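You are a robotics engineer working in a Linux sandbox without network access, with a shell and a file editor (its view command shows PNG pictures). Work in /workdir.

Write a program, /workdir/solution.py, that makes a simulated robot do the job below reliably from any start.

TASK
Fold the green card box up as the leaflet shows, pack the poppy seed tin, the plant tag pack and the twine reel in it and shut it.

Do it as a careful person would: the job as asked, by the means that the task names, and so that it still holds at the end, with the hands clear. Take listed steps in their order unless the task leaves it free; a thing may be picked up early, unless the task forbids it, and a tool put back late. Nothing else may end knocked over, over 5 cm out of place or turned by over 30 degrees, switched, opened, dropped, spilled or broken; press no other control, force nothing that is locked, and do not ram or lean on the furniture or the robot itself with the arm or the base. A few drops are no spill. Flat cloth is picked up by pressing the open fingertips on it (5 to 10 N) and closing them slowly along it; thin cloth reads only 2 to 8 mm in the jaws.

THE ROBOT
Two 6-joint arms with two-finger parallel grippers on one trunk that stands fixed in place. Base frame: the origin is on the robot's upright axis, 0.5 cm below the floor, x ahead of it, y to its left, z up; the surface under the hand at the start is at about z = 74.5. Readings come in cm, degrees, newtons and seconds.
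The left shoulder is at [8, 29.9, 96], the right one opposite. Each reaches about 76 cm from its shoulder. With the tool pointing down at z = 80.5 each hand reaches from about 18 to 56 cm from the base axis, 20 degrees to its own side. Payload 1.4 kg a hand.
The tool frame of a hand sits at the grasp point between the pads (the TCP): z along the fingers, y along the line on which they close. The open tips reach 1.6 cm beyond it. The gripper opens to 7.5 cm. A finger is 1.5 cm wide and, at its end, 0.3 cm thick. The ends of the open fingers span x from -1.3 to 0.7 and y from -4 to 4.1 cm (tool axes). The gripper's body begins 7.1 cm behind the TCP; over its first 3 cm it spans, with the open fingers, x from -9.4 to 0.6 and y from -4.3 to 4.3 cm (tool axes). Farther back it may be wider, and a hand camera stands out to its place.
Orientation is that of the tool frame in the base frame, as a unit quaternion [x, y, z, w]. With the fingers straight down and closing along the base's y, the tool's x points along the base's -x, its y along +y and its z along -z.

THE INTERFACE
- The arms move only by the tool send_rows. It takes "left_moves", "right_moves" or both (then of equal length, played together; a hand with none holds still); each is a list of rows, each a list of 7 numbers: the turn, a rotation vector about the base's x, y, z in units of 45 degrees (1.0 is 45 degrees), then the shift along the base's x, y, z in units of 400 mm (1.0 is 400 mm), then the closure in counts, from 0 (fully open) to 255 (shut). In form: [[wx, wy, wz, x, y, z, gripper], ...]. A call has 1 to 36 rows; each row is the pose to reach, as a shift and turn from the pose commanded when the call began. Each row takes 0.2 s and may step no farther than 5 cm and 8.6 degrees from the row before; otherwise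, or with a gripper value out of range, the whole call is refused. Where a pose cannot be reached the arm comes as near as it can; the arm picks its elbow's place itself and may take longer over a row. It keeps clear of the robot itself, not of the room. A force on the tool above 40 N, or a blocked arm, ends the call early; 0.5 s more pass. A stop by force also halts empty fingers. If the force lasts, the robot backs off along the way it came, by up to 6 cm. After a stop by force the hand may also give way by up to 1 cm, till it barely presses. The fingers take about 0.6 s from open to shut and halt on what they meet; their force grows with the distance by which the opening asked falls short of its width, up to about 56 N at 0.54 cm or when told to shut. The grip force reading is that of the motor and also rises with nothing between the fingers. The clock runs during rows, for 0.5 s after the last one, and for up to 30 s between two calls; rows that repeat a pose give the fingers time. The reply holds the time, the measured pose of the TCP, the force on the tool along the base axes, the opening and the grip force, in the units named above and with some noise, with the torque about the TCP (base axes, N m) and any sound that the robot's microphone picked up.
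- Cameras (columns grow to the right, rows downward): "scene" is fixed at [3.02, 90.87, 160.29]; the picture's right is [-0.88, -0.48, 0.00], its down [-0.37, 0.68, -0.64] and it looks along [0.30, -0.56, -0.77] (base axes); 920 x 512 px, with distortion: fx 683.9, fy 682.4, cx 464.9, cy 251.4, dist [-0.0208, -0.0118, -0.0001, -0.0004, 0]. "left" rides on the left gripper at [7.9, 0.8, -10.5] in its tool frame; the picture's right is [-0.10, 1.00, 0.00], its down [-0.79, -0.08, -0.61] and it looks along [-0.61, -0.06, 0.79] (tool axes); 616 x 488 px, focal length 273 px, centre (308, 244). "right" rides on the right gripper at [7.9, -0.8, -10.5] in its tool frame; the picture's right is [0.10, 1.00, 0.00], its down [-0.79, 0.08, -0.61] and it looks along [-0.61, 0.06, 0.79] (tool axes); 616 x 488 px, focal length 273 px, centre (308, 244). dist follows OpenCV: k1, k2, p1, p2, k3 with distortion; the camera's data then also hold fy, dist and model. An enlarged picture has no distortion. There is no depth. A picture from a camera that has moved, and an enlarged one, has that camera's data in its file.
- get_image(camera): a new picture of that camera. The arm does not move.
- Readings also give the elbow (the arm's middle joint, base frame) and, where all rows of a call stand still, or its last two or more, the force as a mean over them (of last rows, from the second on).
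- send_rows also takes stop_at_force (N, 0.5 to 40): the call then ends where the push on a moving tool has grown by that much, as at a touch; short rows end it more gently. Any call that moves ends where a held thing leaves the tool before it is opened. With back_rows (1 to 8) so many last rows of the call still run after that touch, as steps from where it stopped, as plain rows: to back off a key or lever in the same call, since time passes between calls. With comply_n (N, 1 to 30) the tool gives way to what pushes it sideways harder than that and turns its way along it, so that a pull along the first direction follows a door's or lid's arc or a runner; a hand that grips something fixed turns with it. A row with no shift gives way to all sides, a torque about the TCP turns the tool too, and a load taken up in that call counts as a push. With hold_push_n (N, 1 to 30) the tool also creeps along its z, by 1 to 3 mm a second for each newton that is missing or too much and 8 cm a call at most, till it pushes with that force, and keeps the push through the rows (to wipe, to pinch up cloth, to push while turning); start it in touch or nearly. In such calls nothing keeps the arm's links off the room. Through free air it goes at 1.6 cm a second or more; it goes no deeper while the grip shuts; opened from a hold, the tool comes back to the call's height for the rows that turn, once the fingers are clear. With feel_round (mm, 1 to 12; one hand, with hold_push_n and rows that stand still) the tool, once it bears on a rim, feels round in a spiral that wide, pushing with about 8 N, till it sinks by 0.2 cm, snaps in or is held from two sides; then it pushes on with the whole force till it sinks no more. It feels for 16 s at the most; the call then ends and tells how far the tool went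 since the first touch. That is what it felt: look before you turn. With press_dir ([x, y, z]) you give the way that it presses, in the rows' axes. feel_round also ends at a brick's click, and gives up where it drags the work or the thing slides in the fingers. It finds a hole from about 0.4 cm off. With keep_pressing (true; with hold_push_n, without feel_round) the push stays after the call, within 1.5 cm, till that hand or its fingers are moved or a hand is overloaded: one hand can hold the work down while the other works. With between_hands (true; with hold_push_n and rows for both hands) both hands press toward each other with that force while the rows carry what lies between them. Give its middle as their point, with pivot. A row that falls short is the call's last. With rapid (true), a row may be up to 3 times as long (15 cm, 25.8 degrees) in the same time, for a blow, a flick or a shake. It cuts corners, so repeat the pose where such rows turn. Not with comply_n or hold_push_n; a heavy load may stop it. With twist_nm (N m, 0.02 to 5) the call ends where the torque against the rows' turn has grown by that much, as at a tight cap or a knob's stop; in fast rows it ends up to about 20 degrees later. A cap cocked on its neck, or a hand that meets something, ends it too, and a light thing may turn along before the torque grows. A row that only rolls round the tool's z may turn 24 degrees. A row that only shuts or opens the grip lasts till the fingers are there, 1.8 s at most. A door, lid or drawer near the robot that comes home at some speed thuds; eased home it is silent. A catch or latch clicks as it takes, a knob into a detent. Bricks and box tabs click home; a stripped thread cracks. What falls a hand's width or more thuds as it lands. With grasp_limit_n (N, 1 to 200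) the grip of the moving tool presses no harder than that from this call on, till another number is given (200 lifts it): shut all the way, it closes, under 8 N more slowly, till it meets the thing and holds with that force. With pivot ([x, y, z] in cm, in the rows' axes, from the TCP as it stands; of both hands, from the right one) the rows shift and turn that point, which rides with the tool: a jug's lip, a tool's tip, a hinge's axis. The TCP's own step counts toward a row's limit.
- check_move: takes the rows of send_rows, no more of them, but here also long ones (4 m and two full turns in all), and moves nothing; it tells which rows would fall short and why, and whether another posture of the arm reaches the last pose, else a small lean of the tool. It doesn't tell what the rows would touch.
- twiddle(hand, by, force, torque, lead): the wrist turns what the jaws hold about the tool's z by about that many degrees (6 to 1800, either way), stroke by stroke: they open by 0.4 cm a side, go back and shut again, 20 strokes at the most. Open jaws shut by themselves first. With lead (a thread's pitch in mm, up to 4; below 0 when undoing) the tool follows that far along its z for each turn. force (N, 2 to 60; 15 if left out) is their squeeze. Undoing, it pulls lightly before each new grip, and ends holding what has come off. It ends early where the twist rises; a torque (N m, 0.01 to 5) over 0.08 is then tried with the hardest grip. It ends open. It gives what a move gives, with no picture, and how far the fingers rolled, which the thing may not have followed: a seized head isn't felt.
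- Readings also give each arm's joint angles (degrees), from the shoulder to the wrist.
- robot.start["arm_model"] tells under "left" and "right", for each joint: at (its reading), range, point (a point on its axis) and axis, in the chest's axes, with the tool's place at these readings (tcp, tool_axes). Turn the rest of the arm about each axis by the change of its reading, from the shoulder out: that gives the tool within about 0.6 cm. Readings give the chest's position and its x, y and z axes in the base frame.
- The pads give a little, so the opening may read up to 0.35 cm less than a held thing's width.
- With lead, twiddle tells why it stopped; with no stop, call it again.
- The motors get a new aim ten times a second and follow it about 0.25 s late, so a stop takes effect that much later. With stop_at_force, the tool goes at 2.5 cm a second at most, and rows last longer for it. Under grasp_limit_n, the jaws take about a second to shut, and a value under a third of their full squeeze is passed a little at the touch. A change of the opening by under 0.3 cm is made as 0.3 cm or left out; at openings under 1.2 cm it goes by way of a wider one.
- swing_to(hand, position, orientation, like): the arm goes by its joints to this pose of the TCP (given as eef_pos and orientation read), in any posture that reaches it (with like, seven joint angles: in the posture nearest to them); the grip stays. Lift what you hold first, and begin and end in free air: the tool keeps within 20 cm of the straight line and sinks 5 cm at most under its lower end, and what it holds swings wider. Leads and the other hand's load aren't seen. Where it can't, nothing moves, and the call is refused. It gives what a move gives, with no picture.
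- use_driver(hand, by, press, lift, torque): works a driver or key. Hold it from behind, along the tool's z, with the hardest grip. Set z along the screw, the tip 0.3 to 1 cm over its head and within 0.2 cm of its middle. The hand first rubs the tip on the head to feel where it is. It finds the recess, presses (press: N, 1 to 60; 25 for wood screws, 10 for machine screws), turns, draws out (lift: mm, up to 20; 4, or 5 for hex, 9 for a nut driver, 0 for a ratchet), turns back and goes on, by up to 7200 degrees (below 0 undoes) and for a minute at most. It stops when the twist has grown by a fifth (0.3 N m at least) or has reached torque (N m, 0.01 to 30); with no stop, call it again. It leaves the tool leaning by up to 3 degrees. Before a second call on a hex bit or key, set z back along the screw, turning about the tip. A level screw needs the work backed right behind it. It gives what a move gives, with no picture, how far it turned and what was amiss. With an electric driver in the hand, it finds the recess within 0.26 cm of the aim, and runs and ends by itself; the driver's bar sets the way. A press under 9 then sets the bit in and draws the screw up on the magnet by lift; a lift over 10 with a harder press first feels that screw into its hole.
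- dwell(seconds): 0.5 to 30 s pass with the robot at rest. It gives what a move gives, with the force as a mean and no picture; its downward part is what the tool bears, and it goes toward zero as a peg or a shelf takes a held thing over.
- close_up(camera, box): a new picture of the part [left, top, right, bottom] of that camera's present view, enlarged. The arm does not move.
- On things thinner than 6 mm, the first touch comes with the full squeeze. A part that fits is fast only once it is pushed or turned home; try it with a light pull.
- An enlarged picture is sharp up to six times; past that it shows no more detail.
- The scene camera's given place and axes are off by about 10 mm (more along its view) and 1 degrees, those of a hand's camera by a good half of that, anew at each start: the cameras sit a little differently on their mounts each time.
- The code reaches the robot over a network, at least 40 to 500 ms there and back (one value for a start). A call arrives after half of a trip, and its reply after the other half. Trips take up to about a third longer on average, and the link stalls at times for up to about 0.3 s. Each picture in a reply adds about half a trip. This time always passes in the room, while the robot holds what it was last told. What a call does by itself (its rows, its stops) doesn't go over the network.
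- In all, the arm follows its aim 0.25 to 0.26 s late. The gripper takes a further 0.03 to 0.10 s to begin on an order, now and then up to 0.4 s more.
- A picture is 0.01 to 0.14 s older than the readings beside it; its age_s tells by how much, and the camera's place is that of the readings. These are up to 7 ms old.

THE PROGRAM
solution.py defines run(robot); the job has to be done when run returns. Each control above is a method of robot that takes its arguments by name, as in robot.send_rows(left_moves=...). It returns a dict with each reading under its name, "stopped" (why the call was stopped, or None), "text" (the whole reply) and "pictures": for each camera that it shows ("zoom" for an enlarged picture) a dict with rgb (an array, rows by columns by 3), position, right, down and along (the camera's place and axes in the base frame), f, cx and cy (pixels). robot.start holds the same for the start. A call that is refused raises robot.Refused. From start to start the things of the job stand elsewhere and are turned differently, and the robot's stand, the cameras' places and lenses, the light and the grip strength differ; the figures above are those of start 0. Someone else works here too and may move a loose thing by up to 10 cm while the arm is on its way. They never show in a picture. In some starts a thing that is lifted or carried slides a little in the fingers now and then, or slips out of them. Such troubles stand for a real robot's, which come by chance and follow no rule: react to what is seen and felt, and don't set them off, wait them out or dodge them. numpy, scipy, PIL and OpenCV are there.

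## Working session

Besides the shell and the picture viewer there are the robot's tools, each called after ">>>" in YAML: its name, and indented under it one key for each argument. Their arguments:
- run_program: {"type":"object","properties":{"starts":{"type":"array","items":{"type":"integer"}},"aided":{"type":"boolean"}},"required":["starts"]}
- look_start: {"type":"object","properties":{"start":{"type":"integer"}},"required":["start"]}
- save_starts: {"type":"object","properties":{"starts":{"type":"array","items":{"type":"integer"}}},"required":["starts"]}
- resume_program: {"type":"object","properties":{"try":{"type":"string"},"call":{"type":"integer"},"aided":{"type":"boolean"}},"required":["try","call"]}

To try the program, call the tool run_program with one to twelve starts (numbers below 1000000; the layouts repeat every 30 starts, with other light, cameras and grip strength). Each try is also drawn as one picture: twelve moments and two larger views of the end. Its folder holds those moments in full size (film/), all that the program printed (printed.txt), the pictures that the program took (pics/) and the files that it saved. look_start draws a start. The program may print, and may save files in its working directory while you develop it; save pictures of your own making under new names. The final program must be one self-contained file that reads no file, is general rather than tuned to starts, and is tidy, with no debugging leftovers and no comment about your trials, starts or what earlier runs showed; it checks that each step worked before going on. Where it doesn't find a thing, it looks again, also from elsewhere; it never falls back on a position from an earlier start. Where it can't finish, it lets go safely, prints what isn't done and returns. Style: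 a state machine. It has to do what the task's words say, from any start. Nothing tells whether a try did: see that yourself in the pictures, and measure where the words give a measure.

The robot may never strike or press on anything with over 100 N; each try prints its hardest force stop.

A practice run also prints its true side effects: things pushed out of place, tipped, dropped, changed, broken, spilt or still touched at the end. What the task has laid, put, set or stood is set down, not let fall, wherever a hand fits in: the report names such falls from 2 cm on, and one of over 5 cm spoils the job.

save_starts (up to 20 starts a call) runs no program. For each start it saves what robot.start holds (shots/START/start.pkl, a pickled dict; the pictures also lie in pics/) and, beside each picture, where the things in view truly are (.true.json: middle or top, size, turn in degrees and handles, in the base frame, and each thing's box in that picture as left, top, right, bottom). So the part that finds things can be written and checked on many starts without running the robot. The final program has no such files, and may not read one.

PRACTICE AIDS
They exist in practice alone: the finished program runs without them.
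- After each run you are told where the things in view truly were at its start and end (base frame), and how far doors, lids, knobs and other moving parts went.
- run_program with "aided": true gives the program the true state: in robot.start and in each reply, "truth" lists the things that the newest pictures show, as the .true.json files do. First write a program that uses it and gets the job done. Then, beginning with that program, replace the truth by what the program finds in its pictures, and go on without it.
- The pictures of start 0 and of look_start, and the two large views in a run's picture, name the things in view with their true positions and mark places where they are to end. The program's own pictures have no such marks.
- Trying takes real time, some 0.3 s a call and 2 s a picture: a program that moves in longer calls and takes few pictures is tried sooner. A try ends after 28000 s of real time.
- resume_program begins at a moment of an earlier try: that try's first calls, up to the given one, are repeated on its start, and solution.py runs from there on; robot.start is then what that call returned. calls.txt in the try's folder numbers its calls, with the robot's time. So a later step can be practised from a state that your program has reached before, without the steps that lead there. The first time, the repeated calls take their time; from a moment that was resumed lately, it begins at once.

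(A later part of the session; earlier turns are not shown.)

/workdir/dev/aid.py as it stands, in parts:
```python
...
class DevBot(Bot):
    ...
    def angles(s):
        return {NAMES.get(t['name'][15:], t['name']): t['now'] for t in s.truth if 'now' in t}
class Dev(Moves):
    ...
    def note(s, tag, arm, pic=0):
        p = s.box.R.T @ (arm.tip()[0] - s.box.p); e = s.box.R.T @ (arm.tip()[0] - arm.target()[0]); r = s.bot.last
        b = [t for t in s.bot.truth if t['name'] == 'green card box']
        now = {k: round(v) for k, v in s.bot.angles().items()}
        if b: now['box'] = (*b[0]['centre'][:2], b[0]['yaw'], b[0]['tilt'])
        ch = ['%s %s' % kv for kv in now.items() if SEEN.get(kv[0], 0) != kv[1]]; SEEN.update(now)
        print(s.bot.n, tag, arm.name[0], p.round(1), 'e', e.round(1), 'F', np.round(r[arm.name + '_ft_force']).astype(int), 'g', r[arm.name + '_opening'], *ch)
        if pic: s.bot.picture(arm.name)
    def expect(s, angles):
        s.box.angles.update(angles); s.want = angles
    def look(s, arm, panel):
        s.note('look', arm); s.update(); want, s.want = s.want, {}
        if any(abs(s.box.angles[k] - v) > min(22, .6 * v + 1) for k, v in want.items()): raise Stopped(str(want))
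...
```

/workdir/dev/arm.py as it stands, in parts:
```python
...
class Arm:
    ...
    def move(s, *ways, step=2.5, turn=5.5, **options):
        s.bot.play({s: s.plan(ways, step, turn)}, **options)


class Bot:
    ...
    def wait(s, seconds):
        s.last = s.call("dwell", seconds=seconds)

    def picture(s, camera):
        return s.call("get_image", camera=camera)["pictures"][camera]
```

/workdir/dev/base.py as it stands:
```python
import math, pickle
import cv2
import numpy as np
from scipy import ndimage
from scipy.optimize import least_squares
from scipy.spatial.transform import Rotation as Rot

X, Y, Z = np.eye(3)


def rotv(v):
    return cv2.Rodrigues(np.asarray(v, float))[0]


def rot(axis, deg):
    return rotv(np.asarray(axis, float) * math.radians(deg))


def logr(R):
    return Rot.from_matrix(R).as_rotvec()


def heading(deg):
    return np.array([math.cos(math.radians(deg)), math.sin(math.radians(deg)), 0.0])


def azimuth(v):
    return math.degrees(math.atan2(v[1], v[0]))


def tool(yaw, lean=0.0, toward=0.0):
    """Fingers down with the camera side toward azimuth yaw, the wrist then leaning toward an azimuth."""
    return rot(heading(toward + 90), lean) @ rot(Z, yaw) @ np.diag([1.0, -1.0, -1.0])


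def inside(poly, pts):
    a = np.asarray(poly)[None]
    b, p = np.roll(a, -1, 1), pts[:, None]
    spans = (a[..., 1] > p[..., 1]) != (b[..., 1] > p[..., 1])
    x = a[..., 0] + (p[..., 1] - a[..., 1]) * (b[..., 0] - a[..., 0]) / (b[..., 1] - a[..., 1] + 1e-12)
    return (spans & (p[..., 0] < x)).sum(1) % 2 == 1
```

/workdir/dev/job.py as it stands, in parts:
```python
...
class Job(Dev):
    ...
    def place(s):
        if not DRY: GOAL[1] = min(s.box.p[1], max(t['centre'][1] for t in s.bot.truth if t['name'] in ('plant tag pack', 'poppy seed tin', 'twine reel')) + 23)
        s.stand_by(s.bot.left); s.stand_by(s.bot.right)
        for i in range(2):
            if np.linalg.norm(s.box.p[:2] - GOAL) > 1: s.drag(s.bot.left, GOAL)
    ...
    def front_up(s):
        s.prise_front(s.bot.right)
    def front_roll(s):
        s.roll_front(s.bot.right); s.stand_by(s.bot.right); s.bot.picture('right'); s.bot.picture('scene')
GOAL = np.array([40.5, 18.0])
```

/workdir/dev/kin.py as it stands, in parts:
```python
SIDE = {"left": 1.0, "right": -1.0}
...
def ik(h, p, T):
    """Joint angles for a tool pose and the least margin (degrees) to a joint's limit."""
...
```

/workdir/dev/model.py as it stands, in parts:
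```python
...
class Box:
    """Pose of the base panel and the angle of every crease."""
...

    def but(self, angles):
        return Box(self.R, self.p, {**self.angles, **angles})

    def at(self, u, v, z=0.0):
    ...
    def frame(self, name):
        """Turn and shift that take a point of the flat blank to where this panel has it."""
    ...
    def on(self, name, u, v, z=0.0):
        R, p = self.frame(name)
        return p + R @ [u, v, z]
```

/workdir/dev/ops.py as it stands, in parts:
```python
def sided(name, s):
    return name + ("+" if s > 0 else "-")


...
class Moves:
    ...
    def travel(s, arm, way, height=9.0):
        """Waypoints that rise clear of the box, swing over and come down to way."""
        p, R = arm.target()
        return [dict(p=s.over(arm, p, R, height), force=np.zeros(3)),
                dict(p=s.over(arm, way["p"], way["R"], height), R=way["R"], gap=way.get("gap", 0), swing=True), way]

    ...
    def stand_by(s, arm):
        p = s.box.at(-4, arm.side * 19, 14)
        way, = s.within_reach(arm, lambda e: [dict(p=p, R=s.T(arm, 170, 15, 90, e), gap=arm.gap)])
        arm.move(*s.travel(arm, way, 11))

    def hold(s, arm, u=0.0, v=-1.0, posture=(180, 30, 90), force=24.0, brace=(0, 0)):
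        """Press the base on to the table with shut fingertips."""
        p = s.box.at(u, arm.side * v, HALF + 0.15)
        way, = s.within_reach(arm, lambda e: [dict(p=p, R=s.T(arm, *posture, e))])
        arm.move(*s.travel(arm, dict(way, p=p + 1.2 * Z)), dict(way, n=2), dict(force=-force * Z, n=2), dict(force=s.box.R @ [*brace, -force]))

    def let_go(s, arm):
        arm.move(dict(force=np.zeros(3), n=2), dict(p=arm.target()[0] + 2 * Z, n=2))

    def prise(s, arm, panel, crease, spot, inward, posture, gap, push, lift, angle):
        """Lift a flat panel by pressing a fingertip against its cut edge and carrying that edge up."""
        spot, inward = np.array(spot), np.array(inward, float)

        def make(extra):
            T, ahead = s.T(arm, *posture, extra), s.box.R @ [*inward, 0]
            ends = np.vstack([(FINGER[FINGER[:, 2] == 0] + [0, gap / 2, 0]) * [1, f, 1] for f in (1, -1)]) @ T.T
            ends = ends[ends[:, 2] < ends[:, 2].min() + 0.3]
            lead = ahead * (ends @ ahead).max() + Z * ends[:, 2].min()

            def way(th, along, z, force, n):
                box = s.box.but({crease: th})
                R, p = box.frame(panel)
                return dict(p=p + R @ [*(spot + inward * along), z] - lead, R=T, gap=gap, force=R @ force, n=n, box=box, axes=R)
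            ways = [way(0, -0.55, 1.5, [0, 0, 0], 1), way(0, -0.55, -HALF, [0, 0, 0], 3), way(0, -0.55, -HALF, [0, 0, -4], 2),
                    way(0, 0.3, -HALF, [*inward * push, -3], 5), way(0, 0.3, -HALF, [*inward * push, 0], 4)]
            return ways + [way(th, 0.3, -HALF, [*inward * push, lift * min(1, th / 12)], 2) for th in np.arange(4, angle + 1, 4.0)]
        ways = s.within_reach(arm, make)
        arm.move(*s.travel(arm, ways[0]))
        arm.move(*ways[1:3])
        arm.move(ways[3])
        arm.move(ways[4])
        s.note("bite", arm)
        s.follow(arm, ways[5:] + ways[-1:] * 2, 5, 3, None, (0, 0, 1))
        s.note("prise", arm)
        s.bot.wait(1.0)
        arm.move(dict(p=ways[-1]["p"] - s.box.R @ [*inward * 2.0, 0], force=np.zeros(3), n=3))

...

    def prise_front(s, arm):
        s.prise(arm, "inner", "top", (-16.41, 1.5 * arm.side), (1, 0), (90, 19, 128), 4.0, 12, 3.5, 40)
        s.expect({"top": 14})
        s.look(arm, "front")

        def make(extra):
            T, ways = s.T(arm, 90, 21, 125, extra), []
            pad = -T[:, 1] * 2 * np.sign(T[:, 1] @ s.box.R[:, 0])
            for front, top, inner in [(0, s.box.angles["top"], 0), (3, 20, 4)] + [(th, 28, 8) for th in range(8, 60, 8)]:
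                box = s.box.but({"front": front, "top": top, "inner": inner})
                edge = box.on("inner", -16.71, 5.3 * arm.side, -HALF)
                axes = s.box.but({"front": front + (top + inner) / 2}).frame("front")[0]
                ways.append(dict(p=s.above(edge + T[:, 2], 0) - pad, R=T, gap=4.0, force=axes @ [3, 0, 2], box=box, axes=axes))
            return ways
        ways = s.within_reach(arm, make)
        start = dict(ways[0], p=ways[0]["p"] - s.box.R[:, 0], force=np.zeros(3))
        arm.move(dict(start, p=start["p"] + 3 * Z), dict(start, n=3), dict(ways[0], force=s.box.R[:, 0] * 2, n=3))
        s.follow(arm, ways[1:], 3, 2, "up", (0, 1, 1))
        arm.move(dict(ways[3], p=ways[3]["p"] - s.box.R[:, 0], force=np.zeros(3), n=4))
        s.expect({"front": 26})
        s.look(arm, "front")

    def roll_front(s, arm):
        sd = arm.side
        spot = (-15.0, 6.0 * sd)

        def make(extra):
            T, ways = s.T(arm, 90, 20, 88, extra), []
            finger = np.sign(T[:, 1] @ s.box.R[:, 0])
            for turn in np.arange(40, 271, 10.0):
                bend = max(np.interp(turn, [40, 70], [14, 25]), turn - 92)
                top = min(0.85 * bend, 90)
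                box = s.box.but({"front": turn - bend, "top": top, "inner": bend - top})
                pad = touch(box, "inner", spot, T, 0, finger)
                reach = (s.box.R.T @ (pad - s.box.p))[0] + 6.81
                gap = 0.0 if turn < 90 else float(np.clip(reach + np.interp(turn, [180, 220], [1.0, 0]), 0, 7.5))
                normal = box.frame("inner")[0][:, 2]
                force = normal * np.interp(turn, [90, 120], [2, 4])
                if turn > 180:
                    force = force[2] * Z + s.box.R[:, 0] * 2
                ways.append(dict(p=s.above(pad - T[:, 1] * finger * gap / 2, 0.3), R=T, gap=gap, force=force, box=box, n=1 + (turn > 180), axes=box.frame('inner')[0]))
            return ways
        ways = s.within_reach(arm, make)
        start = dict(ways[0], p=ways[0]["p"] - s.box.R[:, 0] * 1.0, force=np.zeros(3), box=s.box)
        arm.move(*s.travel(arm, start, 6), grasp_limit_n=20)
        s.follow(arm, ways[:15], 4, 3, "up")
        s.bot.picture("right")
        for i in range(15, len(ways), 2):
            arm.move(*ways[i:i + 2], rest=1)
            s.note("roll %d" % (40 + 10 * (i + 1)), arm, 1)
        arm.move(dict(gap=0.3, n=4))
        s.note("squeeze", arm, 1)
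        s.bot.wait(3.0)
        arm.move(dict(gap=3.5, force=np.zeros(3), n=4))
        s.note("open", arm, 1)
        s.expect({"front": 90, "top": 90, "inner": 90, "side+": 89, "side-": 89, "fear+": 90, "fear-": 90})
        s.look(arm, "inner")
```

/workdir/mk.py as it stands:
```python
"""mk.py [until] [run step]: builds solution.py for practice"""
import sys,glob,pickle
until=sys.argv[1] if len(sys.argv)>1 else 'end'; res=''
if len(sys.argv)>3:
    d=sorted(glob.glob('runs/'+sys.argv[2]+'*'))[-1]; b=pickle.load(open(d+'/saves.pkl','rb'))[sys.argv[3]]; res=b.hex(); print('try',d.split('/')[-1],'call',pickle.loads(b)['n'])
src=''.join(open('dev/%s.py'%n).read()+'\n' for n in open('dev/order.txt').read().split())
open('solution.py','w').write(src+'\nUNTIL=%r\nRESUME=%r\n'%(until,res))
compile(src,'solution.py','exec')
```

```bash
cd /workdir && cat dev/flat.py dev/tips.py dev/dry.py last.py dev/order.txt; ls runs | tail -5; ls runs/032_start21 runs/032_start21/pics | head -40
```

```text
def flat_samples(step=0.4):
    P = []; N = []
    for n, (_, _, _, poly) in PANELS.items():
        poly = np.array(poly)
        for a, b in zip(poly, np.roll(poly, -1, 0)):
            L = np.linalg.norm(b - a)
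            if L < 0.7: continue
            t = (b - a) / L; k = max(1, int(L / step))
            for s in (np.arange(k) + .5) / k:
                P.append(a + (b - a) * s); N.append([t[1], -t[0]])
    P = np.array(P); N = np.array(N); ok = np.ones(len(P), bool)
    for n, (_, _, _, poly) in PANELS.items():
        ok &= ~inside(poly, P + 0.6 * N) & ~inside(poly, P + 0.1 * N)
    return P[ok], N[ok]
FP, FN = flat_samples()
def proj(pic, Rc, pc, P):
    d = (P - pc) @ Rc
    return d[:, :2] / np.maximum(d[:, 2:], 1e-3) * pic['f'] + [pic['cx'] - .5, pic['cy'] - .5], d
def fit_flat(pic, Rc, pc, draw=None):
    """camera pose in the box frame"""
    im = pic['rgb'].astype('f4'); g = (im[..., 1] - im[..., 0]) / (im[..., 1] + im[..., 0] + 20)
    red = im[..., 0]; H, W = red.shape; lum = im.max(2)
    for rng in (40, 30, 20, 12, 8, 5, 3, 3, 3):
        N3 = np.c_[FN, 0 * FN[:, 0]]
        vis = ((pc[:2] - FP) * FN).sum(1) > 0
        P = np.c_[FP, np.where(vis, -HALF, HALF)]
        x, d = proj(pic, Rc, pc, P)
        T3 = np.c_[-FN[:, 1], FN[:, 0], 0 * FN[:, 0]]
        t = proj(pic, Rc, pc, P + .01 * T3)[0] - x; t /= np.linalg.norm(t, axis=1)[:, None] + 1e-9
        n = np.c_[t[:, 1], -t[:, 0]]; n *= np.sign(((proj(pic, Rc, pc, P + .01 * N3)[0] - x) * n).sum(1))[:, None]
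        s = np.arange(-rng - 4, rng + 4.01, .5)
        xy = x[:, None] + n[:, None] * s[None, :, None]
        smp = lambda a: cv2.remap(a, xy[..., 0].astype('f4'), xy[..., 1].astype('f4'), cv2.INTER_LINEAR, borderMode=cv2.BORDER_REPLICATE)
        r = smp(red); gg = smp(g)
        gr = ndimage.gaussian_filter1d(r, 1.2, axis=1, order=1)
        sc = gr * (np.roll(gg, 8, 1) > .1) * (np.roll(gg, -6, 1) < .04); sc[:, :8] = 0; sc[:, -8:] = 0
        k = np.argmax(sc * (1 - .5 * np.abs(s) / (rng + 4)), 1); i = np.arange(len(k)); k = np.clip(k, 1, len(s) - 2)
        a, b, c = gr[i, k - 1], gr[i, k], gr[i, k + 1]
        e = s[k] + .5 * np.clip((a - c) / (2 * (a - 2 * b + c) - 1e-9), -1, 1)
        ok = (sc[i, k] > 4) & (d[:, 2] > 3) & (x[:, 0] > 3) & (x[:, 0] < W - 4) & (x[:, 1] > 3) & (x[:, 1] < H - 4)
        if ok.sum() < 20: return None
        d, n, e, x = d[ok], n[ok], e[ok], x[ok]
        G = np.c_[n, -(n * d[:, :2]).sum(1) / d[:, 2]] * pic['f'] / d[:, 2:]
        J = np.c_[np.cross(G, d), -G]
        dx = np.zeros(6)
        for it in range(6):
            res = e - J @ dx; w = 1 / (1 + (res / (rng / 5 if it else rng)) ** 2) ** 2
            A = (J.T * w) @ J + np.diag([100] * 3 + [.3] * 3); dx = np.linalg.solve(A, (J.T * w) @ e)
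        pc = pc + Rc @ dx[3:]; Rc = Rc @ rotv(dx[:3])
    res = e - J @ dx; good = np.abs(res) < 1
    if draw:
        o = pic['rgb'][..., ::-1].copy()
        for p, gd in zip(x, good): cv2.circle(o, tuple(np.round(p).astype(int)), 1, (0, 0, 255) if gd else (255, 0, 0), -1)
        cv2.imwrite(draw, o)
    return Rc, pc, good.sum(), np.sqrt(np.mean(res[good] ** 2)), np.linalg.inv(A) * .3 ** 2
def truth_box(truth):
    T = {t['name']: t for t in truth}
    ref = {'left side': (0, 9.66), 'right side': (0, -9.66), 'front wall': (-6.66, 0), 'back wall': (6.66, 0)}
    A = [(0, 0)]; B = [T['green card box']['centre']]
    for k, v in ref.items():
        if 'green card box ' + k in T: A.append(v); B.append(T['green card box ' + k]['pivot'])
    A = np.array(A, float); B = np.array(B); a = A - A.mean(0); b = B[:, :2] - B[:, :2].mean(0)
    yaw = math.atan2((a[:, 0] * b[:, 1] - a[:, 1] * b[:, 0]).sum(), (a * b).sum()) if len(A) > 2 else math.radians(T['green card box']['yaw'] + 90)
    R = Rz(yaw)
    z = (B[:, 2].mean() + np.mean(T['green card box']['foot_top_z'])) / 2
    return R, np.r_[B[:, :2].mean(0) - R[:2, :2] @ A.mean(0), z]
def find_tips(pics):
    """Pixel places of the two open fingertips, from pictures of one hand camera."""
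    im = np.max([cv2.GaussianBlur(p['rgb'].max(2).astype('f4'), (0, 0), .6) for p in pics], 0)
    out = []
    for x0 in (232, 380):
        w = im[180:260, x0 - 25:x0 + 25]
        w = cv2.resize(w, None, fx=8, fy=8, interpolation=cv2.INTER_CUBIC)
        lo = np.percentile(w[480:], 15); hi = np.percentile(w[:200], 50)
        lab, n = ndimage.label(w < (lo + hi) / 2)
        k = np.bincount(lab[-8:].ravel(), minlength=2)[1:].argmax() + 1
        ys, xs = np.nonzero(lab == k); top = ys.min()
        out.append([x0 - 25 + (xs[ys < top + 20].mean() + .5) / 8, 180 + (np.sort(ys)[10] + .5) / 8, hi - lo])
    return np.array(out)
"""dry.py x y heading [from step]: reach and clearances with a perfect robot"""
import sys,pickle,json,io,contextlib,numpy as np
from scipy.spatial import cKDTree
exec(open('solution.py').read())
DRY=True; RESUME=''; UNTIL='end'
S=pickle.load(open('shots/18/start.pkl','rb'))
gx,gy,gh=map(float,sys.argv[1:4]); GOAL=np.array([gx,gy]); ZT=74.5
def ball(c,r,n=40):
    k=np.arange(n)+.5; z=1-2*k/n; a=k*2.4; return np.array(c)+r*np.c_[np.sqrt(1-z*z)*np.cos(a),np.sqrt(1-z*z)*np.sin(a),z]
def caps(a,b,r,n=30):
    a,b=np.array(a,float),np.array(b,float); return np.vstack([ball(a+(b-a)*t,r,n) for t in np.linspace(0,1,2+int(np.linalg.norm(b-a)/2))])
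BODY=np.vstack([np.array([(x,y,z) for x in np.linspace(-9.4,.6,9) for y in np.linspace(-4.3,4.3,8) for z in (-7.1,-8.6,-10.1)]),caps((-4.4,0,-12),(-4.4,0,-18),3.2)])-TIP
CAM=np.vstack([ball((8.6,0,-11.4),2.2),caps((-1.4,0,-13),(8,0,-12),.7,8)])-TIP
SPH=np.load('dev/spheres.npy')[:15]; SPTS=[np.vstack([ball(x[1:4],x[4],70) for x in SPH if x[0]==k]) for k in range(4)]
SPTS=[P[np.min([np.linalg.norm(P-x[1:4],axis=1)-x[4] for x in SPH if x[0]==k],0)>-.01] for k,P in enumerate(SPTS)]
def links(h,q):
    p,T,P,A=fk(h,q,True); out=[SPTS[3]@T.T+p]
    for k,(a,b) in enumerate(((1,2),(2,3),(3,4))):
        x=P[b]-P[a]; x/=np.linalg.norm(x); out.append(SPTS[k]@np.array([x,A[1],np.cross(x,A[1])])+P[b])
    return np.vstack(out)
def hand(a,q,gap):
    p,T=a.tip(q); _,_,P,_=fk(a.name,q,True); F=FINGER[::3]
    return dict(finger=np.vstack([(F+[0,gap/2,0])*[1,f,1] for f in (1,-1)])@T.T+p,body=BODY@T.T+p,cam=CAM@T.T+p,arm=links(a.name,q))
GRID={}
for n,(_,_,_,poly) in PANELS.items():
    poly=np.array(poly); g=np.array([(u,v) for u in np.arange(poly[:,0].min()+.01,poly[:,0].max(),.5) for v in np.arange(poly[:,1].min()+.01,poly[:,1].max(),.5)])
    e=np.vstack([a+(b-a)*np.linspace(0,1,2+int(np.linalg.norm(b-a)/.4))[:,None] for a,b in zip(poly,np.roll(poly,-1,0))])
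    g=np.vstack([g[inside(poly,g)],e]); GRID[n]=np.c_[g,0*g[:,0]]
RES={}; JOB=[None]
def put(k,v):
    d=RES.setdefault(JOB[0].bot.tag,{}); d[k]=min(d.get(k,99),v)
def ghost(a,q,gap,force):
    p,T,P,A=fk(a.name,q,True); return hand(a,q+np.degrees((A*np.cross(p+T@TIP-P,force)).sum(1)/100/STIFF),gap)
def planned(bot,a,row,w):
    s=JOB[0]; o=bot.left if a is bot.right else bot.right; box=w.get('box',s.box)
    H={a:hand(a,row[0],row[1]),o:hand(o,o.aim,o.gap)}
    for k1,P1 in H[bot.left].items():
        t=cKDTree(P1)
        for k2,P2 in H[bot.right].items():
            d=t.query(P2,distance_upper_bound=4)[0].min()
            if d<3: put('L'+k1+'/R'+k2,d)
    G=ghost(a,*row); t=cKDTree(np.vstack(list(G.values())))
    for k,O in (('ghost/real',H[o]),('ghost/ghost',ghost(o,o.aim,o.gap,o.force))):
        d=t.query(np.vstack(list(O.values())),distance_upper_bound=4)[0].min()
        if d<3: put(k,d)
    H[a]['g']=t.data
    put('ik'+a.name[0],a.margin(*a.tip(row[0])))
    for n,g in GRID.items():
        R,p=box.frame(n); t=cKDTree(g@R.T+p)
        for h in H:
            for k,P in H[h].items():
                if k=='g': continue
                d=t.query(P,distance_upper_bound=3)[0].min()
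                if d<(.55 if k=='finger' else 1.5) and not (k=='finger' and n=='base'): put(h.name[0]+'.'+k+'/'+n,d)
    for k,P in H[a].items():
        if k not in ('finger','g') and P[:,2].min()-ZT<4: put(a.name[0]+'.'+k+'/table',P[:,2].min()-ZT)
        d=np.maximum(P[:,0]-14,np.maximum(P[:,2]-91,80-P[:,2])).min()
        if d<3: put(a.name[0]+'.'+k+'/plate',d)
        Q=P[(P[:,1]<box.p[1]-18.5)&(P[:,1]>box.p[1]-29)]
        if len(Q) and k!='g' and Q[:,2].min()<ZT+4.5: put(a.name[0]+'.'+k+'/goods',Q[:,2].min()-ZT-2.4)
        Q=P[(P[:,1]>box.p[1]+14)&(P[:,2]<ZT+25)]
        if len(Q): put('-far',-(Q[:,0]-.5*(Q[:,2]-ZT)-box.p[0]).max())
Bot.planned=planned
import os
REC={}
if os.environ.get('REC'):
    def planned(bot,a,row,w):
        s=JOB[0]; box=w.get('box',s.box); d=REC.setdefault(bot.tag,dict(left=[],right=[],box=[],pose=None)); d['pose']=(s.box.R,s.box.p)
        if 'box' not in w: return
        d[a.name].append(np.vstack(list(hand(a,row[0],row[1]).values())+list(ghost(a,*row).values())))
        d['box'].append(np.vstack([g@box.frame(n)[0].T+box.frame(n)[1] for n,g in GRID.items() if n!='base' and abs(box.frame(n)[0][2,2]-1)+abs(box.frame(n)[1][2]-box.p[2])>.02]+[np.zeros((1,3))]))
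    Bot.planned=planned; Moves.hold=lambda s,*a,**k: None; Moves.let_go=lambda s,*a,**k: None
class Fake:
    def __init__(s): s.start=dict(S,truth=[]); s.st=dict(S,text=''); s.cmd={h:(np.array(S[h+'_eef_pos']),Rot.from_quat(S[h+'_orientation']).as_matrix()) for h in SIDE}; s.t=0
    def send_rows(s,**k):
        for h in SIDE:
            rows=k.get(h+'_moves')
            if not rows: continue
            assert len(rows)<=36
            p0,R0=s.cmd[h]; p,R=p0,R0
            for r in rows:
                p1=p0+40*np.array(r[3:6]); R1=rotv(np.array(r[:3])*np.pi/4)@R0
                assert np.linalg.norm(p1-p)<5 and np.degrees(np.linalg.norm(logr(R1@R.T)))<8.6
                p,R=p1,R1
            s.cmd[h]=(p,R); q,m=ik(h,p,R); s.st[h+'_joint angles']=np.insert(q,2,0); s.st[h+'_opening']=7.5*(1-r[6]/255)
            n=len(rows)
        s.t+=n*.2+.8; return dict(s.st)
    def dwell(s,seconds): s.t+=seconds; return dict(s.st)
    def get_image(s,camera): return dict(pictures={camera:S['pictures'][camera]})
    def close_up(s,camera,box): return dict(pictures={'zoom':S['pictures'][camera]})
def tb(s): JOB[0]=s; return rot(Z,gh),np.array([gx+2,gy+2,ZT+.15])
Dev.true_box=tb
f=Fake()
try:
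    with contextlib.redirect_stdout(io.StringIO()): run(f)
except Unreachable as e: print('FAIL',JOB[0].bot.tag,e)
show=False
for k,d in RES.items():
    show=show or len(sys.argv)<5 or k==sys.argv[4]
    if show: print(k,' '.join('%s %.1f'%kv for kv in d.items()))
print('time',round(f.t))

if os.environ.get('REC'):
    thin=lambda L: np.unique(np.round(np.vstack(L)*2)/2,axis=0) if L else np.zeros((1,3))
    pickle.dump({k:dict(pose=d['pose'],**{n:thin(d[n]) for n in ('left','right','box')}) for k,d in REC.items()},open('/tmp/rec_%s.pkl'%os.environ['REC'],'wb'))
import sys,glob
from mont import *
d=sys.argv[1] if '/' in sys.argv[1] else sorted(glob.glob('runs/'+sys.argv[1]+'*'))[-1]
f=sorted(glob.glob(d+'/pics/*.png'))
sel=eval('f['+sys.argv[2]+']') if ':' in sys.argv[2] else [f[int(i)] for i in sys.argv[2].split(',')]
montage(sel,int(sys.argv[3]) if len(sys.argv)>3 else 3,'m.png',float(sys.argv[4]) if len(sys.argv)>4 else 1,[x.split('/')[-1][:-4] for x in sel])
base kin model flat tips arm ops cal aid job
028_start21
029_start21
030_start21
031_start21
032_start21
runs/032_start21:
calls.txt
film
film.png
log.pkl
printed.txt
saves.pkl
solution.pyls: cannot access 'runs/032_start21/pics': No such file or directory
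```

View /workdir/start0/pics/000_scene.png

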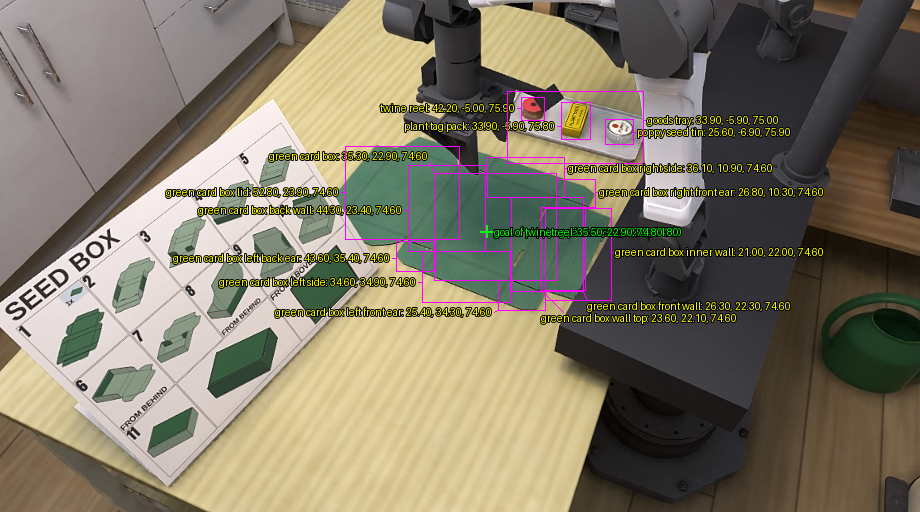

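```bash
cd /workdir && sed -i 's/(90, 19, 128), 4.0, 12, 3.5, 40)/(90, 19, 128), 4.0, 12, 3.5, 60)/' dev/ops.py && python3 mk.py end 032 front_up && tail -15 runs/032_start21/printed.txt
```

```text
try 032_start21 call 109
== right_fear 97 t 166.0
109 look r [-8.8 -5.8  2.1] e [-0.5 -0.6 -0.5] F [ 2  4 -1] g 3.01 fear- 64 side+ 81 bear+ -1 side- 81 fear+ 73 bear- -1 box (40.5, 13.0, -88.0, 0)
== front_up 109 t 192.1
113 bite r [-14.1  -1.9   0.8] e [ 0.1 -0.4  0.4] F [-14  -3   3] g 4.01
120 prise r [-13.4  -2.2   3. ] e [-0.3 -0.7 -0.5] F [-16  -2   0] g 4.03 inner 10 top 10 front 2 box (40.7, 13.0, -87.0, 0)
122 look r [-15.1  -1.7   3.3] e [ 0.  -0.2 -0.2] F [ 2  4 -2] g 3.91 inner 0 top 0 front 0
FAIL front_up Stopped("{'top': 14}")
```

>>> resume_program:
  try: "032_start21"
  call: 109
  aided: true

```text
start 21: the program ran to its end; ended at 219 s after 16 calls; force stops 0; side effects: swap box is still touched; picture: runs/033_start21/film.png
truly, at the start (base frame, cm): green card box middle [43.7, 16.5, 74.0], turned -91.0 degrees; poppy seed tin middle [30.1, -10.3, 75.3], turned -90.0 degrees; green card box inside top [43.9, 16.5, 74.2], turned -91.0 degrees; plant tag pack middle [38.7, -10.3, 75.1], turned -86.0 degrees; twine reel middle [47.2, -10.2, 75.2], turned -90.0 degrees; green card box wall top middle [32.0, 16.7, 74.0], turned to -0.0 degrees (shut 90.0, open 0.0); green card box inner wall middle [29.4, 16.7, 74.0], turned to 0.0 degrees (shut 90.0, open 0.0); green card box front wall middle [34.7, 16.7, 74.0], turned to -0.0 degrees (shut 90.0, open 0.0); green card box right front ear middle [34.3, 4.7, 74.0], turned to -0.0 degrees (shut 90.0, open 0.0); green card box right side middle [43.6, 4.5, 74.0], turned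 to 0.0 degrees (shut 90.0, open 0.0); green card box left front ear middle [34.7, 28.7, 74.0], turned to -0.0 degrees (shut 90.0, open 0.0); goods tray middle [38.7, -10.3, 74.4], turned -90.0 degrees; green card box left side middle [43.9, 28.6, 74.0], turned to 0.0 degrees (shut 90.0, open 0.0); green card box back wall middle [52.8, 16.4, 74.0], turned to -0.0 degrees (shut 90.0, open 0.0); green card box right back ear middle [52.6, 4.4, 74.0], turned to 0.0 degrees (shut 90.0, open 0.0); green card box left back ear middle [52.9, 28.4, 74.0], turned to 0.0 degrees (shut 90.0, open 0.0)
truly, at the end (base frame, cm): green card box middle [40.7, 13.0, 74.0], turned -87.0 degrees; poppy seed tin middle [30.1, -10.3, 75.3], turned -90.0 degrees; green card box inside top [40.9, 13.0, 74.2], turned -87.0 degrees; plant tag pack middle [38.7, -10.3, 75.1], turned -86.0 degrees; twine reel middle [47.2, -10.2, 75.2], turned -90.0 degrees; green card box inner wall middle [26.9, 12.2, 75.5], turned to 35.5 degrees (shut 90.0, open 0.0); green card box left side middle [40.1, 23.0, 76.4], turned to 80.8 degrees (shut 90.0, open 0.0); green card box wall top middle [29.0, 12.3, 74.1], turned to 3.8 degrees (shut 90.0, open 0.0); green card box front wall middle [31.7, 12.4, 74.0], turned to -0.0 degrees (shut 90.0, open 0.0); green card box back wall middle [49.7, 13.5, 74.0], turned to 0.0 degrees (shut 90.0, open 0.0); green card box left back ear middle [49.1, 23.5, 76.3], turned to -0.7 degrees (shut 90.0, open 0.0); green card box right front ear middle [33.6, 5.1, 76.8], turned to 64.5 degrees (shut 90.0, open 0.0); green card box left front ear middle [33.1, 19.8, 76.8], turned to 72.7 degrees (shut 90.0, open 0.0); green card box right side middle [41.3, 3.0, 76.4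], turned to 81.3 degrees (shut 90.0, open 0.0); green card box right back ear middle [50.2, 3.5, 76.3], turned to -0.6 degrees (shut 90.0, open 0.0); green card box lid middle [58.2, 14.0, 74.0], turned to -0.0 degrees (shut 90.0, open 0.0)
truly, parts that move: green card box wall top turns from 90 (shut) to 0 (open) degrees: -0 at the start, -0 to 18.1 on the way, 3.8 at the end; green card box inner wall turns from 90 (shut) to 0 (open) degrees: 0 at the start, 0 to 38.7 on the way, 35.5 at the end; green card box front wall turns from 90 (shut) to 0 (open) degrees: -0 at the start, -0 to 2.3 on the way, -0 at the end; green card box right front ear turns from 90 (shut) to 0 (open) degrees: -0 at the start, -0.6 to 118.5 on the way, 64.5 at the end; green card box right side turns from 90 (shut) to 0 (open) degrees: 0 at the start, 0 to 86.2 on the way, 81.3 at the end; green card box left front ear turns from 90 (shut) to 0 (open) degrees: -0 at the start, -0 to 75.4 on the way, 72.7 at the end; green card box left side turns from 90 (shut) to 0 (open) degrees: 0 at the start, 0 to 81.2 on the way, 80.8 at the end; green card box back wall turns from 90 (shut) to 0 (open) degrees: -0 at the start, -0 to -0 on the way, 0 at the end
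== front_up 109 t 192.1
113 bite r [-14.1  -2.    0.8] e [ 0.  -0.5  0.4] F [-13  -3   4] g 4.01 side+ 81 bear+ -1 fear- 64 fear+ 73 side- 81 box (40.5, 13.0, -88.0, 0)
123 prise r [-6.6 -2.7  5.3] e [ 5.3 -1.2  0.7] F [ 0 -1  2] g 3.91 top 4 inner 36 box (40.7, 13.0, -87.0, 0)
125 look r [-13.3  -1.4   4.5] e [ 0.6  0.1 -0.1] F [2 4 0] g 3.91
FAIL front_up Stopped("{'top': 14}")
```

```bash
cd /workdir && python3 - <<'E'
s=open('dev/ops.py').read()
s=s.replace('''s.prise(arm, "inner", "top", (-16.41, 1.5 * arm.side), (1, 0), (90, 19, 128), 4.0, 12, 3.5, 60)
        s.expect({"top": 14})''','''s.prise(arm, "inner", "inner", (-16.41, 1.5 * arm.side), (1, 0), (90, 19, 128), 4.0, 12, 3.5, 52)
        s.expect({"inner": 22})''')
s=s.replace('''for front, top, inner in [(0, s.box.angles["top"], 0), (3, 20, 4)] + [(th, 28, 8) for th in range(8, 60, 8)]:''','''top0, inner0 = s.box.angles["top"], s.box.angles["inner"]
            for front, top, inner in [(0, top0, inner0), (3, top0 + 3, inner0 + 6)] + [(th, top0 + 6, inner0 + 12) for th in range(8, 50, 8)]:''')
open('dev/ops.py','w').write(s)
E
sed -i 's/s.follow(arm, ways\[5:\] + ways\[-1:\] \* 2, 5, 3, None, (0, 0, 1))/s.follow(arm, ways[5:] + ways[-1:] * 2, 5, 3, "lift", (0, 0, 1))/' dev/ops.py; python3 mk.py end 032 front_up
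```

```text
try 032_start21 call 109
```

>>> resume_program:
  try: "032_start21"
  call: 109
  aided: true

```text
start 21: the program ran to its end; ended at 218 s after 15 calls; force stops 0; side effects: swap box is still touched; picture: runs/034_start21/film.png
truly, at the start (base frame, cm): green card box middle [43.7, 16.5, 74.0], turned -91.0 degrees; poppy seed tin middle [30.1, -10.3, 75.3], turned -90.0 degrees; green card box inside top [43.9, 16.5, 74.2], turned -91.0 degrees; plant tag pack middle [38.7, -10.3, 75.1], turned -86.0 degrees; twine reel middle [47.2, -10.2, 75.2], turned -90.0 degrees; green card box wall top middle [32.0, 16.7, 74.0], turned to -0.0 degrees (shut 90.0, open 0.0); green card box inner wall middle [29.4, 16.7, 74.0], turned to 0.0 degrees (shut 90.0, open 0.0); green card box front wall middle [34.7, 16.7, 74.0], turned to -0.0 degrees (shut 90.0, open 0.0); green card box right front ear middle [34.3, 4.7, 74.0], turned to -0.0 degrees (shut 90.0, open 0.0); green card box right side middle [43.6, 4.5, 74.0], turned to 0.0 degrees (shut 90.0, open 0.0); green card box left front ear middle [34.7, 28.7, 74.0], turned to -0.0 degrees (shut 90.0, open 0.0); goods tray middle [38.7, -10.3, 74.4], turned -90.0 degrees; green card box left side middle [43.9, 28.6, 74.0], turned to 0.0 degrees (shut 90.0, open 0.0); green card box back wall middle [52.8, 16.4, 74.0], turned to -0.0 degrees (shut 90.0, open 0.0); green card box right back ear middle [52.6, 4.4, 74.0], turned to 0.0 degrees (shut 90.0, open 0.0); green card box left back ear middle [52.9, 28.4, 74.0], turned to 0.0 degrees (shut 90.0, open 0.0)
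truly, at the end (base frame, cm): green card box middle [40.9, 12.9, 74.0], turned -86.0 degrees; poppy seed tin middle [30.1, -10.3, 75.3], turned -90.0 degrees; green card box inside top [41.0, 13.0, 74.2], turned -86.0 degrees; plant tag pack middle [38.7, -10.3, 75.1], turned -86.0 degrees; twine reel middle [47.2, -10.2, 75.2], turned -90.0 degrees; green card box inner wall middle [26.5, 12.0, 74.1], turned to 0.6 degrees (shut 90.0, open 0.0); green card box left side middle [40.2, 23.0, 76.4], turned to 80.8 degrees (shut 90.0, open 0.0); green card box wall top middle [29.2, 12.1, 74.0], turned to 0.4 degrees (shut 90.0, open 0.0); green card box front wall middle [31.8, 12.3, 74.0], turned to -0.0 degrees (shut 90.0, open 0.0); green card box back wall middle [49.9, 13.6, 74.0], turned to 0.0 degrees (shut 90.0, open 0.0); green card box left back ear middle [49.1, 23.6, 76.3], turned to -0.7 degrees (shut 90.0, open 0.0); green card box right front ear middle [33.8, 5.0, 76.8], turned to 64.5 degrees (shut 90.0, open 0.0); green card box left front ear middle [33.2, 19.7, 76.8], turned to 72.7 degrees (shut 90.0, open 0.0); green card box right side middle [41.5, 3.0, 76.4], turned to 81.3 degrees (shut 90.0, open 0.0); green card box right back ear middle [50.5, 3.6, 76.3], turned to -0.6 degrees (shut 90.0, open 0.0); green card box lid middle [58.3, 14.2, 74.0], turned to -0.0 degrees (shut 90.0, open 0.0)
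truly, parts that move: green card box wall top turns from 90 (shut) to 0 (open) degrees: -0 at the start, -0 to 9 on the way, 0.4 at the end; green card box inner wall turns from 90 (shut) to 0 (open) degrees: 0 at the start, 0 to 8.7 on the way, 0.6 at the end; green card box front wall turns from 90 (shut) to 0 (open) degrees: -0 at the start, -0 to 2.2 on the way, -0 at the end; green card box right front ear turns from 90 (shut) to 0 (open) degrees: -0 at the start, -0 to 64.5 on the way, 64.5 at the end; green card box right side turns from 90 (shut) to 0 (open) degrees: 0 at the start, 0 to 81.3 on the way, 81.3 at the end; green card box left front ear turns from 90 (shut) to 0 (open) degrees: -0 at the start, -0 to 72.7 on the way, 72.7 at the end; green card box left side turns from 90 (shut) to 0 (open) degrees: 0 at the start, 0 to 80.8 on the way, 80.8 at the end; green card box back wall turns from 90 (shut) to 0 (open) degrees: -0 at the start, -0 to -0 on the way, 0 at the end
== front_up 109 t 192.1
113 bite r [-14.1  -2.    0.8] e [ 0.  -0.5  0.4] F [-13  -3   5] g 4.01 side+ 81 bear+ -1 fear- 64 fear+ 73 side- 81 bear- -1 box (40.5, 13.0, -88.0, 0)
114 lift[0. 0. 0.] r [-14.   -1.9   1. ] e [ 0.1 -0.4 -0.3] F [-15  -1  -2] g 4.03
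115 lift[0.  0.  0.4] r [-14.   -2.    1.2] e [-0.1 -0.5 -0.9] F [-15  -1  -2] g 4.01 front 2 box (40.6, 13.0, -87.0, 0)
116 lift[0.  0.  1.3] r [-13.9  -2.1   1.3] e [-0.1 -0.6 -0.8] F [-14   0  -3] g 4.03
117 lift[0.  0.  2.2] r [-13.8  -2.1   1.6] e [ 0.1 -0.6 -0.5] F [-15   0  -3] g 4.03 inner 1 top 2
118 lift[0.  0.  2.7] r [-13.7  -2.2   1.8] e [-0.3 -0.7 -1. ] F [-14   1  -1] g 4.03 inner 3 top 3 box (40.7, 13.0, -87.0, 0)
119 lift[0.  0.  3.6] r [-13.6  -2.2   2. ] e [-0.2 -0.7 -0.8] F [-15  -2  -2] g 4.03 inner 4 top 4
120 lift[0.  0.  4.4] r [-13.5  -2.3   2.4] e [-0.  -0.8 -0.5] F [-17  -1   0] g 4.03 inner 6 top 7
121 lift[0.  0.  4.7] r [-13.4  -2.4   2.5] e [-0.5 -0.9 -1. ] F [-16  -1   0] g 4.03 inner 7 top 8 box (40.8, 13.0, -86.0, 0)
122 lift[0. 0. 5.] r [-13.3  -2.5   2.6] e [-0.6 -1.  -1. ] F [-15   0   1] g 4.03 inner 9 top 9 box (40.8, 12.9, -86.0, 0)
122 prise r [-13.3  -2.5   2.6] e [-0.6 -1.  -1. ] F [-15   0   1] g 4.03
124 look r [-14.6  -1.8   3.3] e [ 0.2 -0.3 -0.3] F [ 2  5 -2] g 3.91 inner 1 top 0 front 0 box (40.9, 12.9, -86.0, 0)
FAIL front_up Stopped("{'inner': 22}")
```

```bash
cd /workdir && cat > /tmp/a.py <<'E'
exec(open('dev/base.py').read()); exec(open('dev/kin.py').read())
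TIP = np.array([0.15, 0.0, 1.55])
def rng(h,p,toward,yaw):
    ok=[]
    for lean in range(-10,71,5):
        T=tool(yaw,lean,toward); q,m=ik(h,np.array(p)-heading(toward)*2.3*math.cos(math.radians(lean))-T@TIP,T)
        if m>5: ok.append(lean)
    return (min(ok),max(ok)) if ok else None
for bx,by in ((40.5,13),(40.5,21),(40.5,3),(32,13),(32,21),(32,3)):
    print(bx,by)
    for name,(u,v),tw in (('front',(-11,0),0),('side+',(0,9.4),270),('side-',(0,-9.4),90),('wing+',(18,9),270),('wing-',(18,-9),90),('tuck',(23.4,0),180)):
        print('  ',name,[(h[0],(tw+d)%360,rng(h,(bx+u,by+v,74.5),tw,tw+d)) for h in SIDE for d in (90,270) if rng(h,(bx+u,by+v,74.5),tw,tw+d)])
E
python3 /tmp/a.py
```

```text
40.5 13
   front [('l', 90, (-10, 45)), ('l', 270, (25, 50)), ('r', 270, (-10, 5))]
   side+ [('l', 180, (-10, 55)), ('r', 0, (60, 70)), ('r', 180, (45, 70))]
   side- [('l', 180, (-10, 70)), ('r', 180, (-10, 10))]
   wing+ []
   wing- []
   tuck [('l', 270, (20, 70)), ('l', 90, (30, 70)), ('r', 90, (65, 70))]
40.5 21
   front [('l', 90, (-10, 50)), ('l', 270, (-10, 50))]
   side+ [('l', 180, (-10, 65)), ('r', 0, (50, 70))]
   side- [('l', 180, (-10, 70)), ('r', 180, (-10, -10))]
   wing+ []
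   wing- []
   tuck [('l', 270, (20, 70)), ('l', 90, (20, 70))]
40.5 3
   front [('l', 90, (-10, 35)), ('r', 270, (-10, 30))]
   side+ [('l', 180, (-10, 40)), ('r', 0, (70, 70)), ('r', 180, (20, 70))]
   side- [('l', 180, (10, 70)), ('r', 180, (-10, 25))]
   wing+ []
   wing- []
   tuck [('l', 270, (30, 70)), ('l', 90, (45, 70)), ('r', 270, (55, 70)), ('r', 90, (50, 70))]
32 13
   front [('l', 90, (-10, 60)), ('l', 270, (40, 65)), ('r', 270, (-10, 20))]
   side+ [('l', 0, (65, 70)), ('l', 180, (-10, 65)), ('r', 0, (15, 70)), ('r', 180, (30, 70))]
   side- [('l', 180, (-10, 70)), ('r', 180, (-10, 20))]
   wing+ [('l', 180, (-10, 35)), ('r', 0, (70, 70))]
   wing- [('l', 180, (20, 70))]
   tuck [('l', 270, (5, 70)), ('l', 90, (10, 70)), ('r', 270, (70, 70)), ('r', 90, (70, 70))]
32 21
   front [('l', 90, (-10, 65)), ('l', 270, (0, 65))]
   side+ [('l', 180, (-10, 70)), ('r', 0, (35, 70)), ('r', 180, (50, 70))]
   side- [('l', 180, (-10, 70)), ('r', 180, (-10, 5))]
   wing+ [('l', 180, (-10, 50))]
   wing- [('l', 180, (0, 70))]
   tuck [('l', 270, (0, 70)), ('l', 90, (5, 70))]
32 3
   front [('l', 90, (-10, 50)), ('l', 270, (60, 60)), ('r', 270, (-10, 45))]
   side+ [('l', 0, (55, 55)), ('l', 180, (-10, 50)), ('r', 0, (60, 70)), ('r', 180, (5, 70))]
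   side- [('l', 180, (-10, 70)), ('l', 0, (70, 70)), ('r', 180, (-10, 40))]
   wing+ [('l', 180, (-10, 10)), ('r', 180, (50, 70))]
   wing- [('l', 180, (40, 70)), ('r', 180, (-10, -5))]
   tuck [('l', 270, (45, 70)), ('l', 90, (25, 70)), ('r', 270, (35, 70)), ('r', 90, (60, 70))]
```

```bash
cd /workdir && python3 - <<'E'
s=open('dev/model.py').read()
s=s.replace('''    def but(self, angles):
        return Box(self.R, self.p, {**self.angles, **angles})
''','''    def but(self, angles, keep="base"):
        """The box with some creases at other angles while one panel keeps its place."""
        box = Box(self.R, self.p, {**self.angles, **angles})
        (R0, p0), (R1, p1) = self.frame(keep), box.frame(keep)
        return Box(R0 @ R1.T @ self.R, p0 + R0 @ R1.T @ (self.p - p1), box.angles)
''')
open('dev/model.py','w').write(s)
s=open('dev/ops.py').read()
s=s.replace('5, 3, "lift", (0, 0, 1))','5, 3, None, (0, 0, 1))')
a=s.index('    def prise_front'); b=s.index('    def roll_front')
s=s[:a]+'''    def carried(s, panel, spot, T, boxes, **more):
        """Waypoints of a hand that has pinched a panel at spot, as the box goes through these states."""
        grip = s.box.frame(panel)[0].T @ T
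        return [dict(p=box.on(panel, *spot), R=box.frame(panel)[0] @ grip, box=box, axes=box.frame(panel)[0], **more) for box in boxes]

    def tilt_front(s, arm):
        sd = arm.side
        panel, spot = sided("side", sd), (-4.2, 11.2 * sd)
        T = rot(s.box.R[:, 0], sd * (s.box.angles[panel] - 90)) @ s.T(arm, 180, 18, 0)
        ways = s.carried(panel, spot, T, [s.box.but({"front": th}, "front") for th in np.arange(0, 56, 5.0)], force=-4 * Z)
        arm.move(*s.travel(arm, dict(ways[0], gap=2.5, force=np.zeros(3))), dict(gap=0, n=3), rest=2)
        s.note("pinch", arm)
        arm.move(*ways)
        s.note("tilt", arm)
        s.bot.picture("scene")
        s.bot.wait(3.0)
        arm.move(*ways[::-1], dict(force=np.zeros(3)), dict(gap=2.5, n=3))
        s.expect({"front": 22})
        s.look(arm, "front")

'''+s[b:]
s=s.replace('''for turn in np.arange(40, 271, 10.0):
                bend = max(np.interp(turn, [40, 70], [14, 25]), turn - 92)''','''for turn in np.arange(20, 271, 10.0):
                bend = max(np.interp(turn, [20, 50], [0, 10]), turn - 92)''')
s=s.replace('ways[:15], 4, 3, "up"','ways[:17], 4, 3, "up"').replace('range(15, len(ways), 2)','range(17, len(ways), 2)').replace('(40 + 10 * (i + 1))','(20 + 10 * (i + 1))')
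open('dev/ops.py','w').write(s)
s=open('dev/job.py').read()
s=s.replace("s.prise_front(s.bot.right)","s.stand_by(s.bot.right); s.let_go(s.bot.left); s.tilt_front(s.bot.left)")
s=s.replace("s.roll_front(s.bot.right);","s.hold(s.bot.left, 2.0, 4.0, (168, 24, 82), 27, (-4, 0)); s.roll_front(s.bot.right);")
open('dev/job.py','w').write(s)
E
python3 mk.py end 032 front_up; python3 dev/dry.py 40.5 13 2 front_up
```

```text
try 032_start21 call 109
front_up ikr 28.1 ikl 15.7 -far -5.5 l.finger/side+ 0.0 l.g/plate 1.4
front_roll ikl 17.7 -far -4.9 ikr 30.2 r.arm/plate 1.9 r.g/plate 1.9 r.finger/inner 0.1 l.cam/inner 1.0 r.finger/fear- 0.0 r.finger/front 0.2 r.finger/top 0.3
time 220
```

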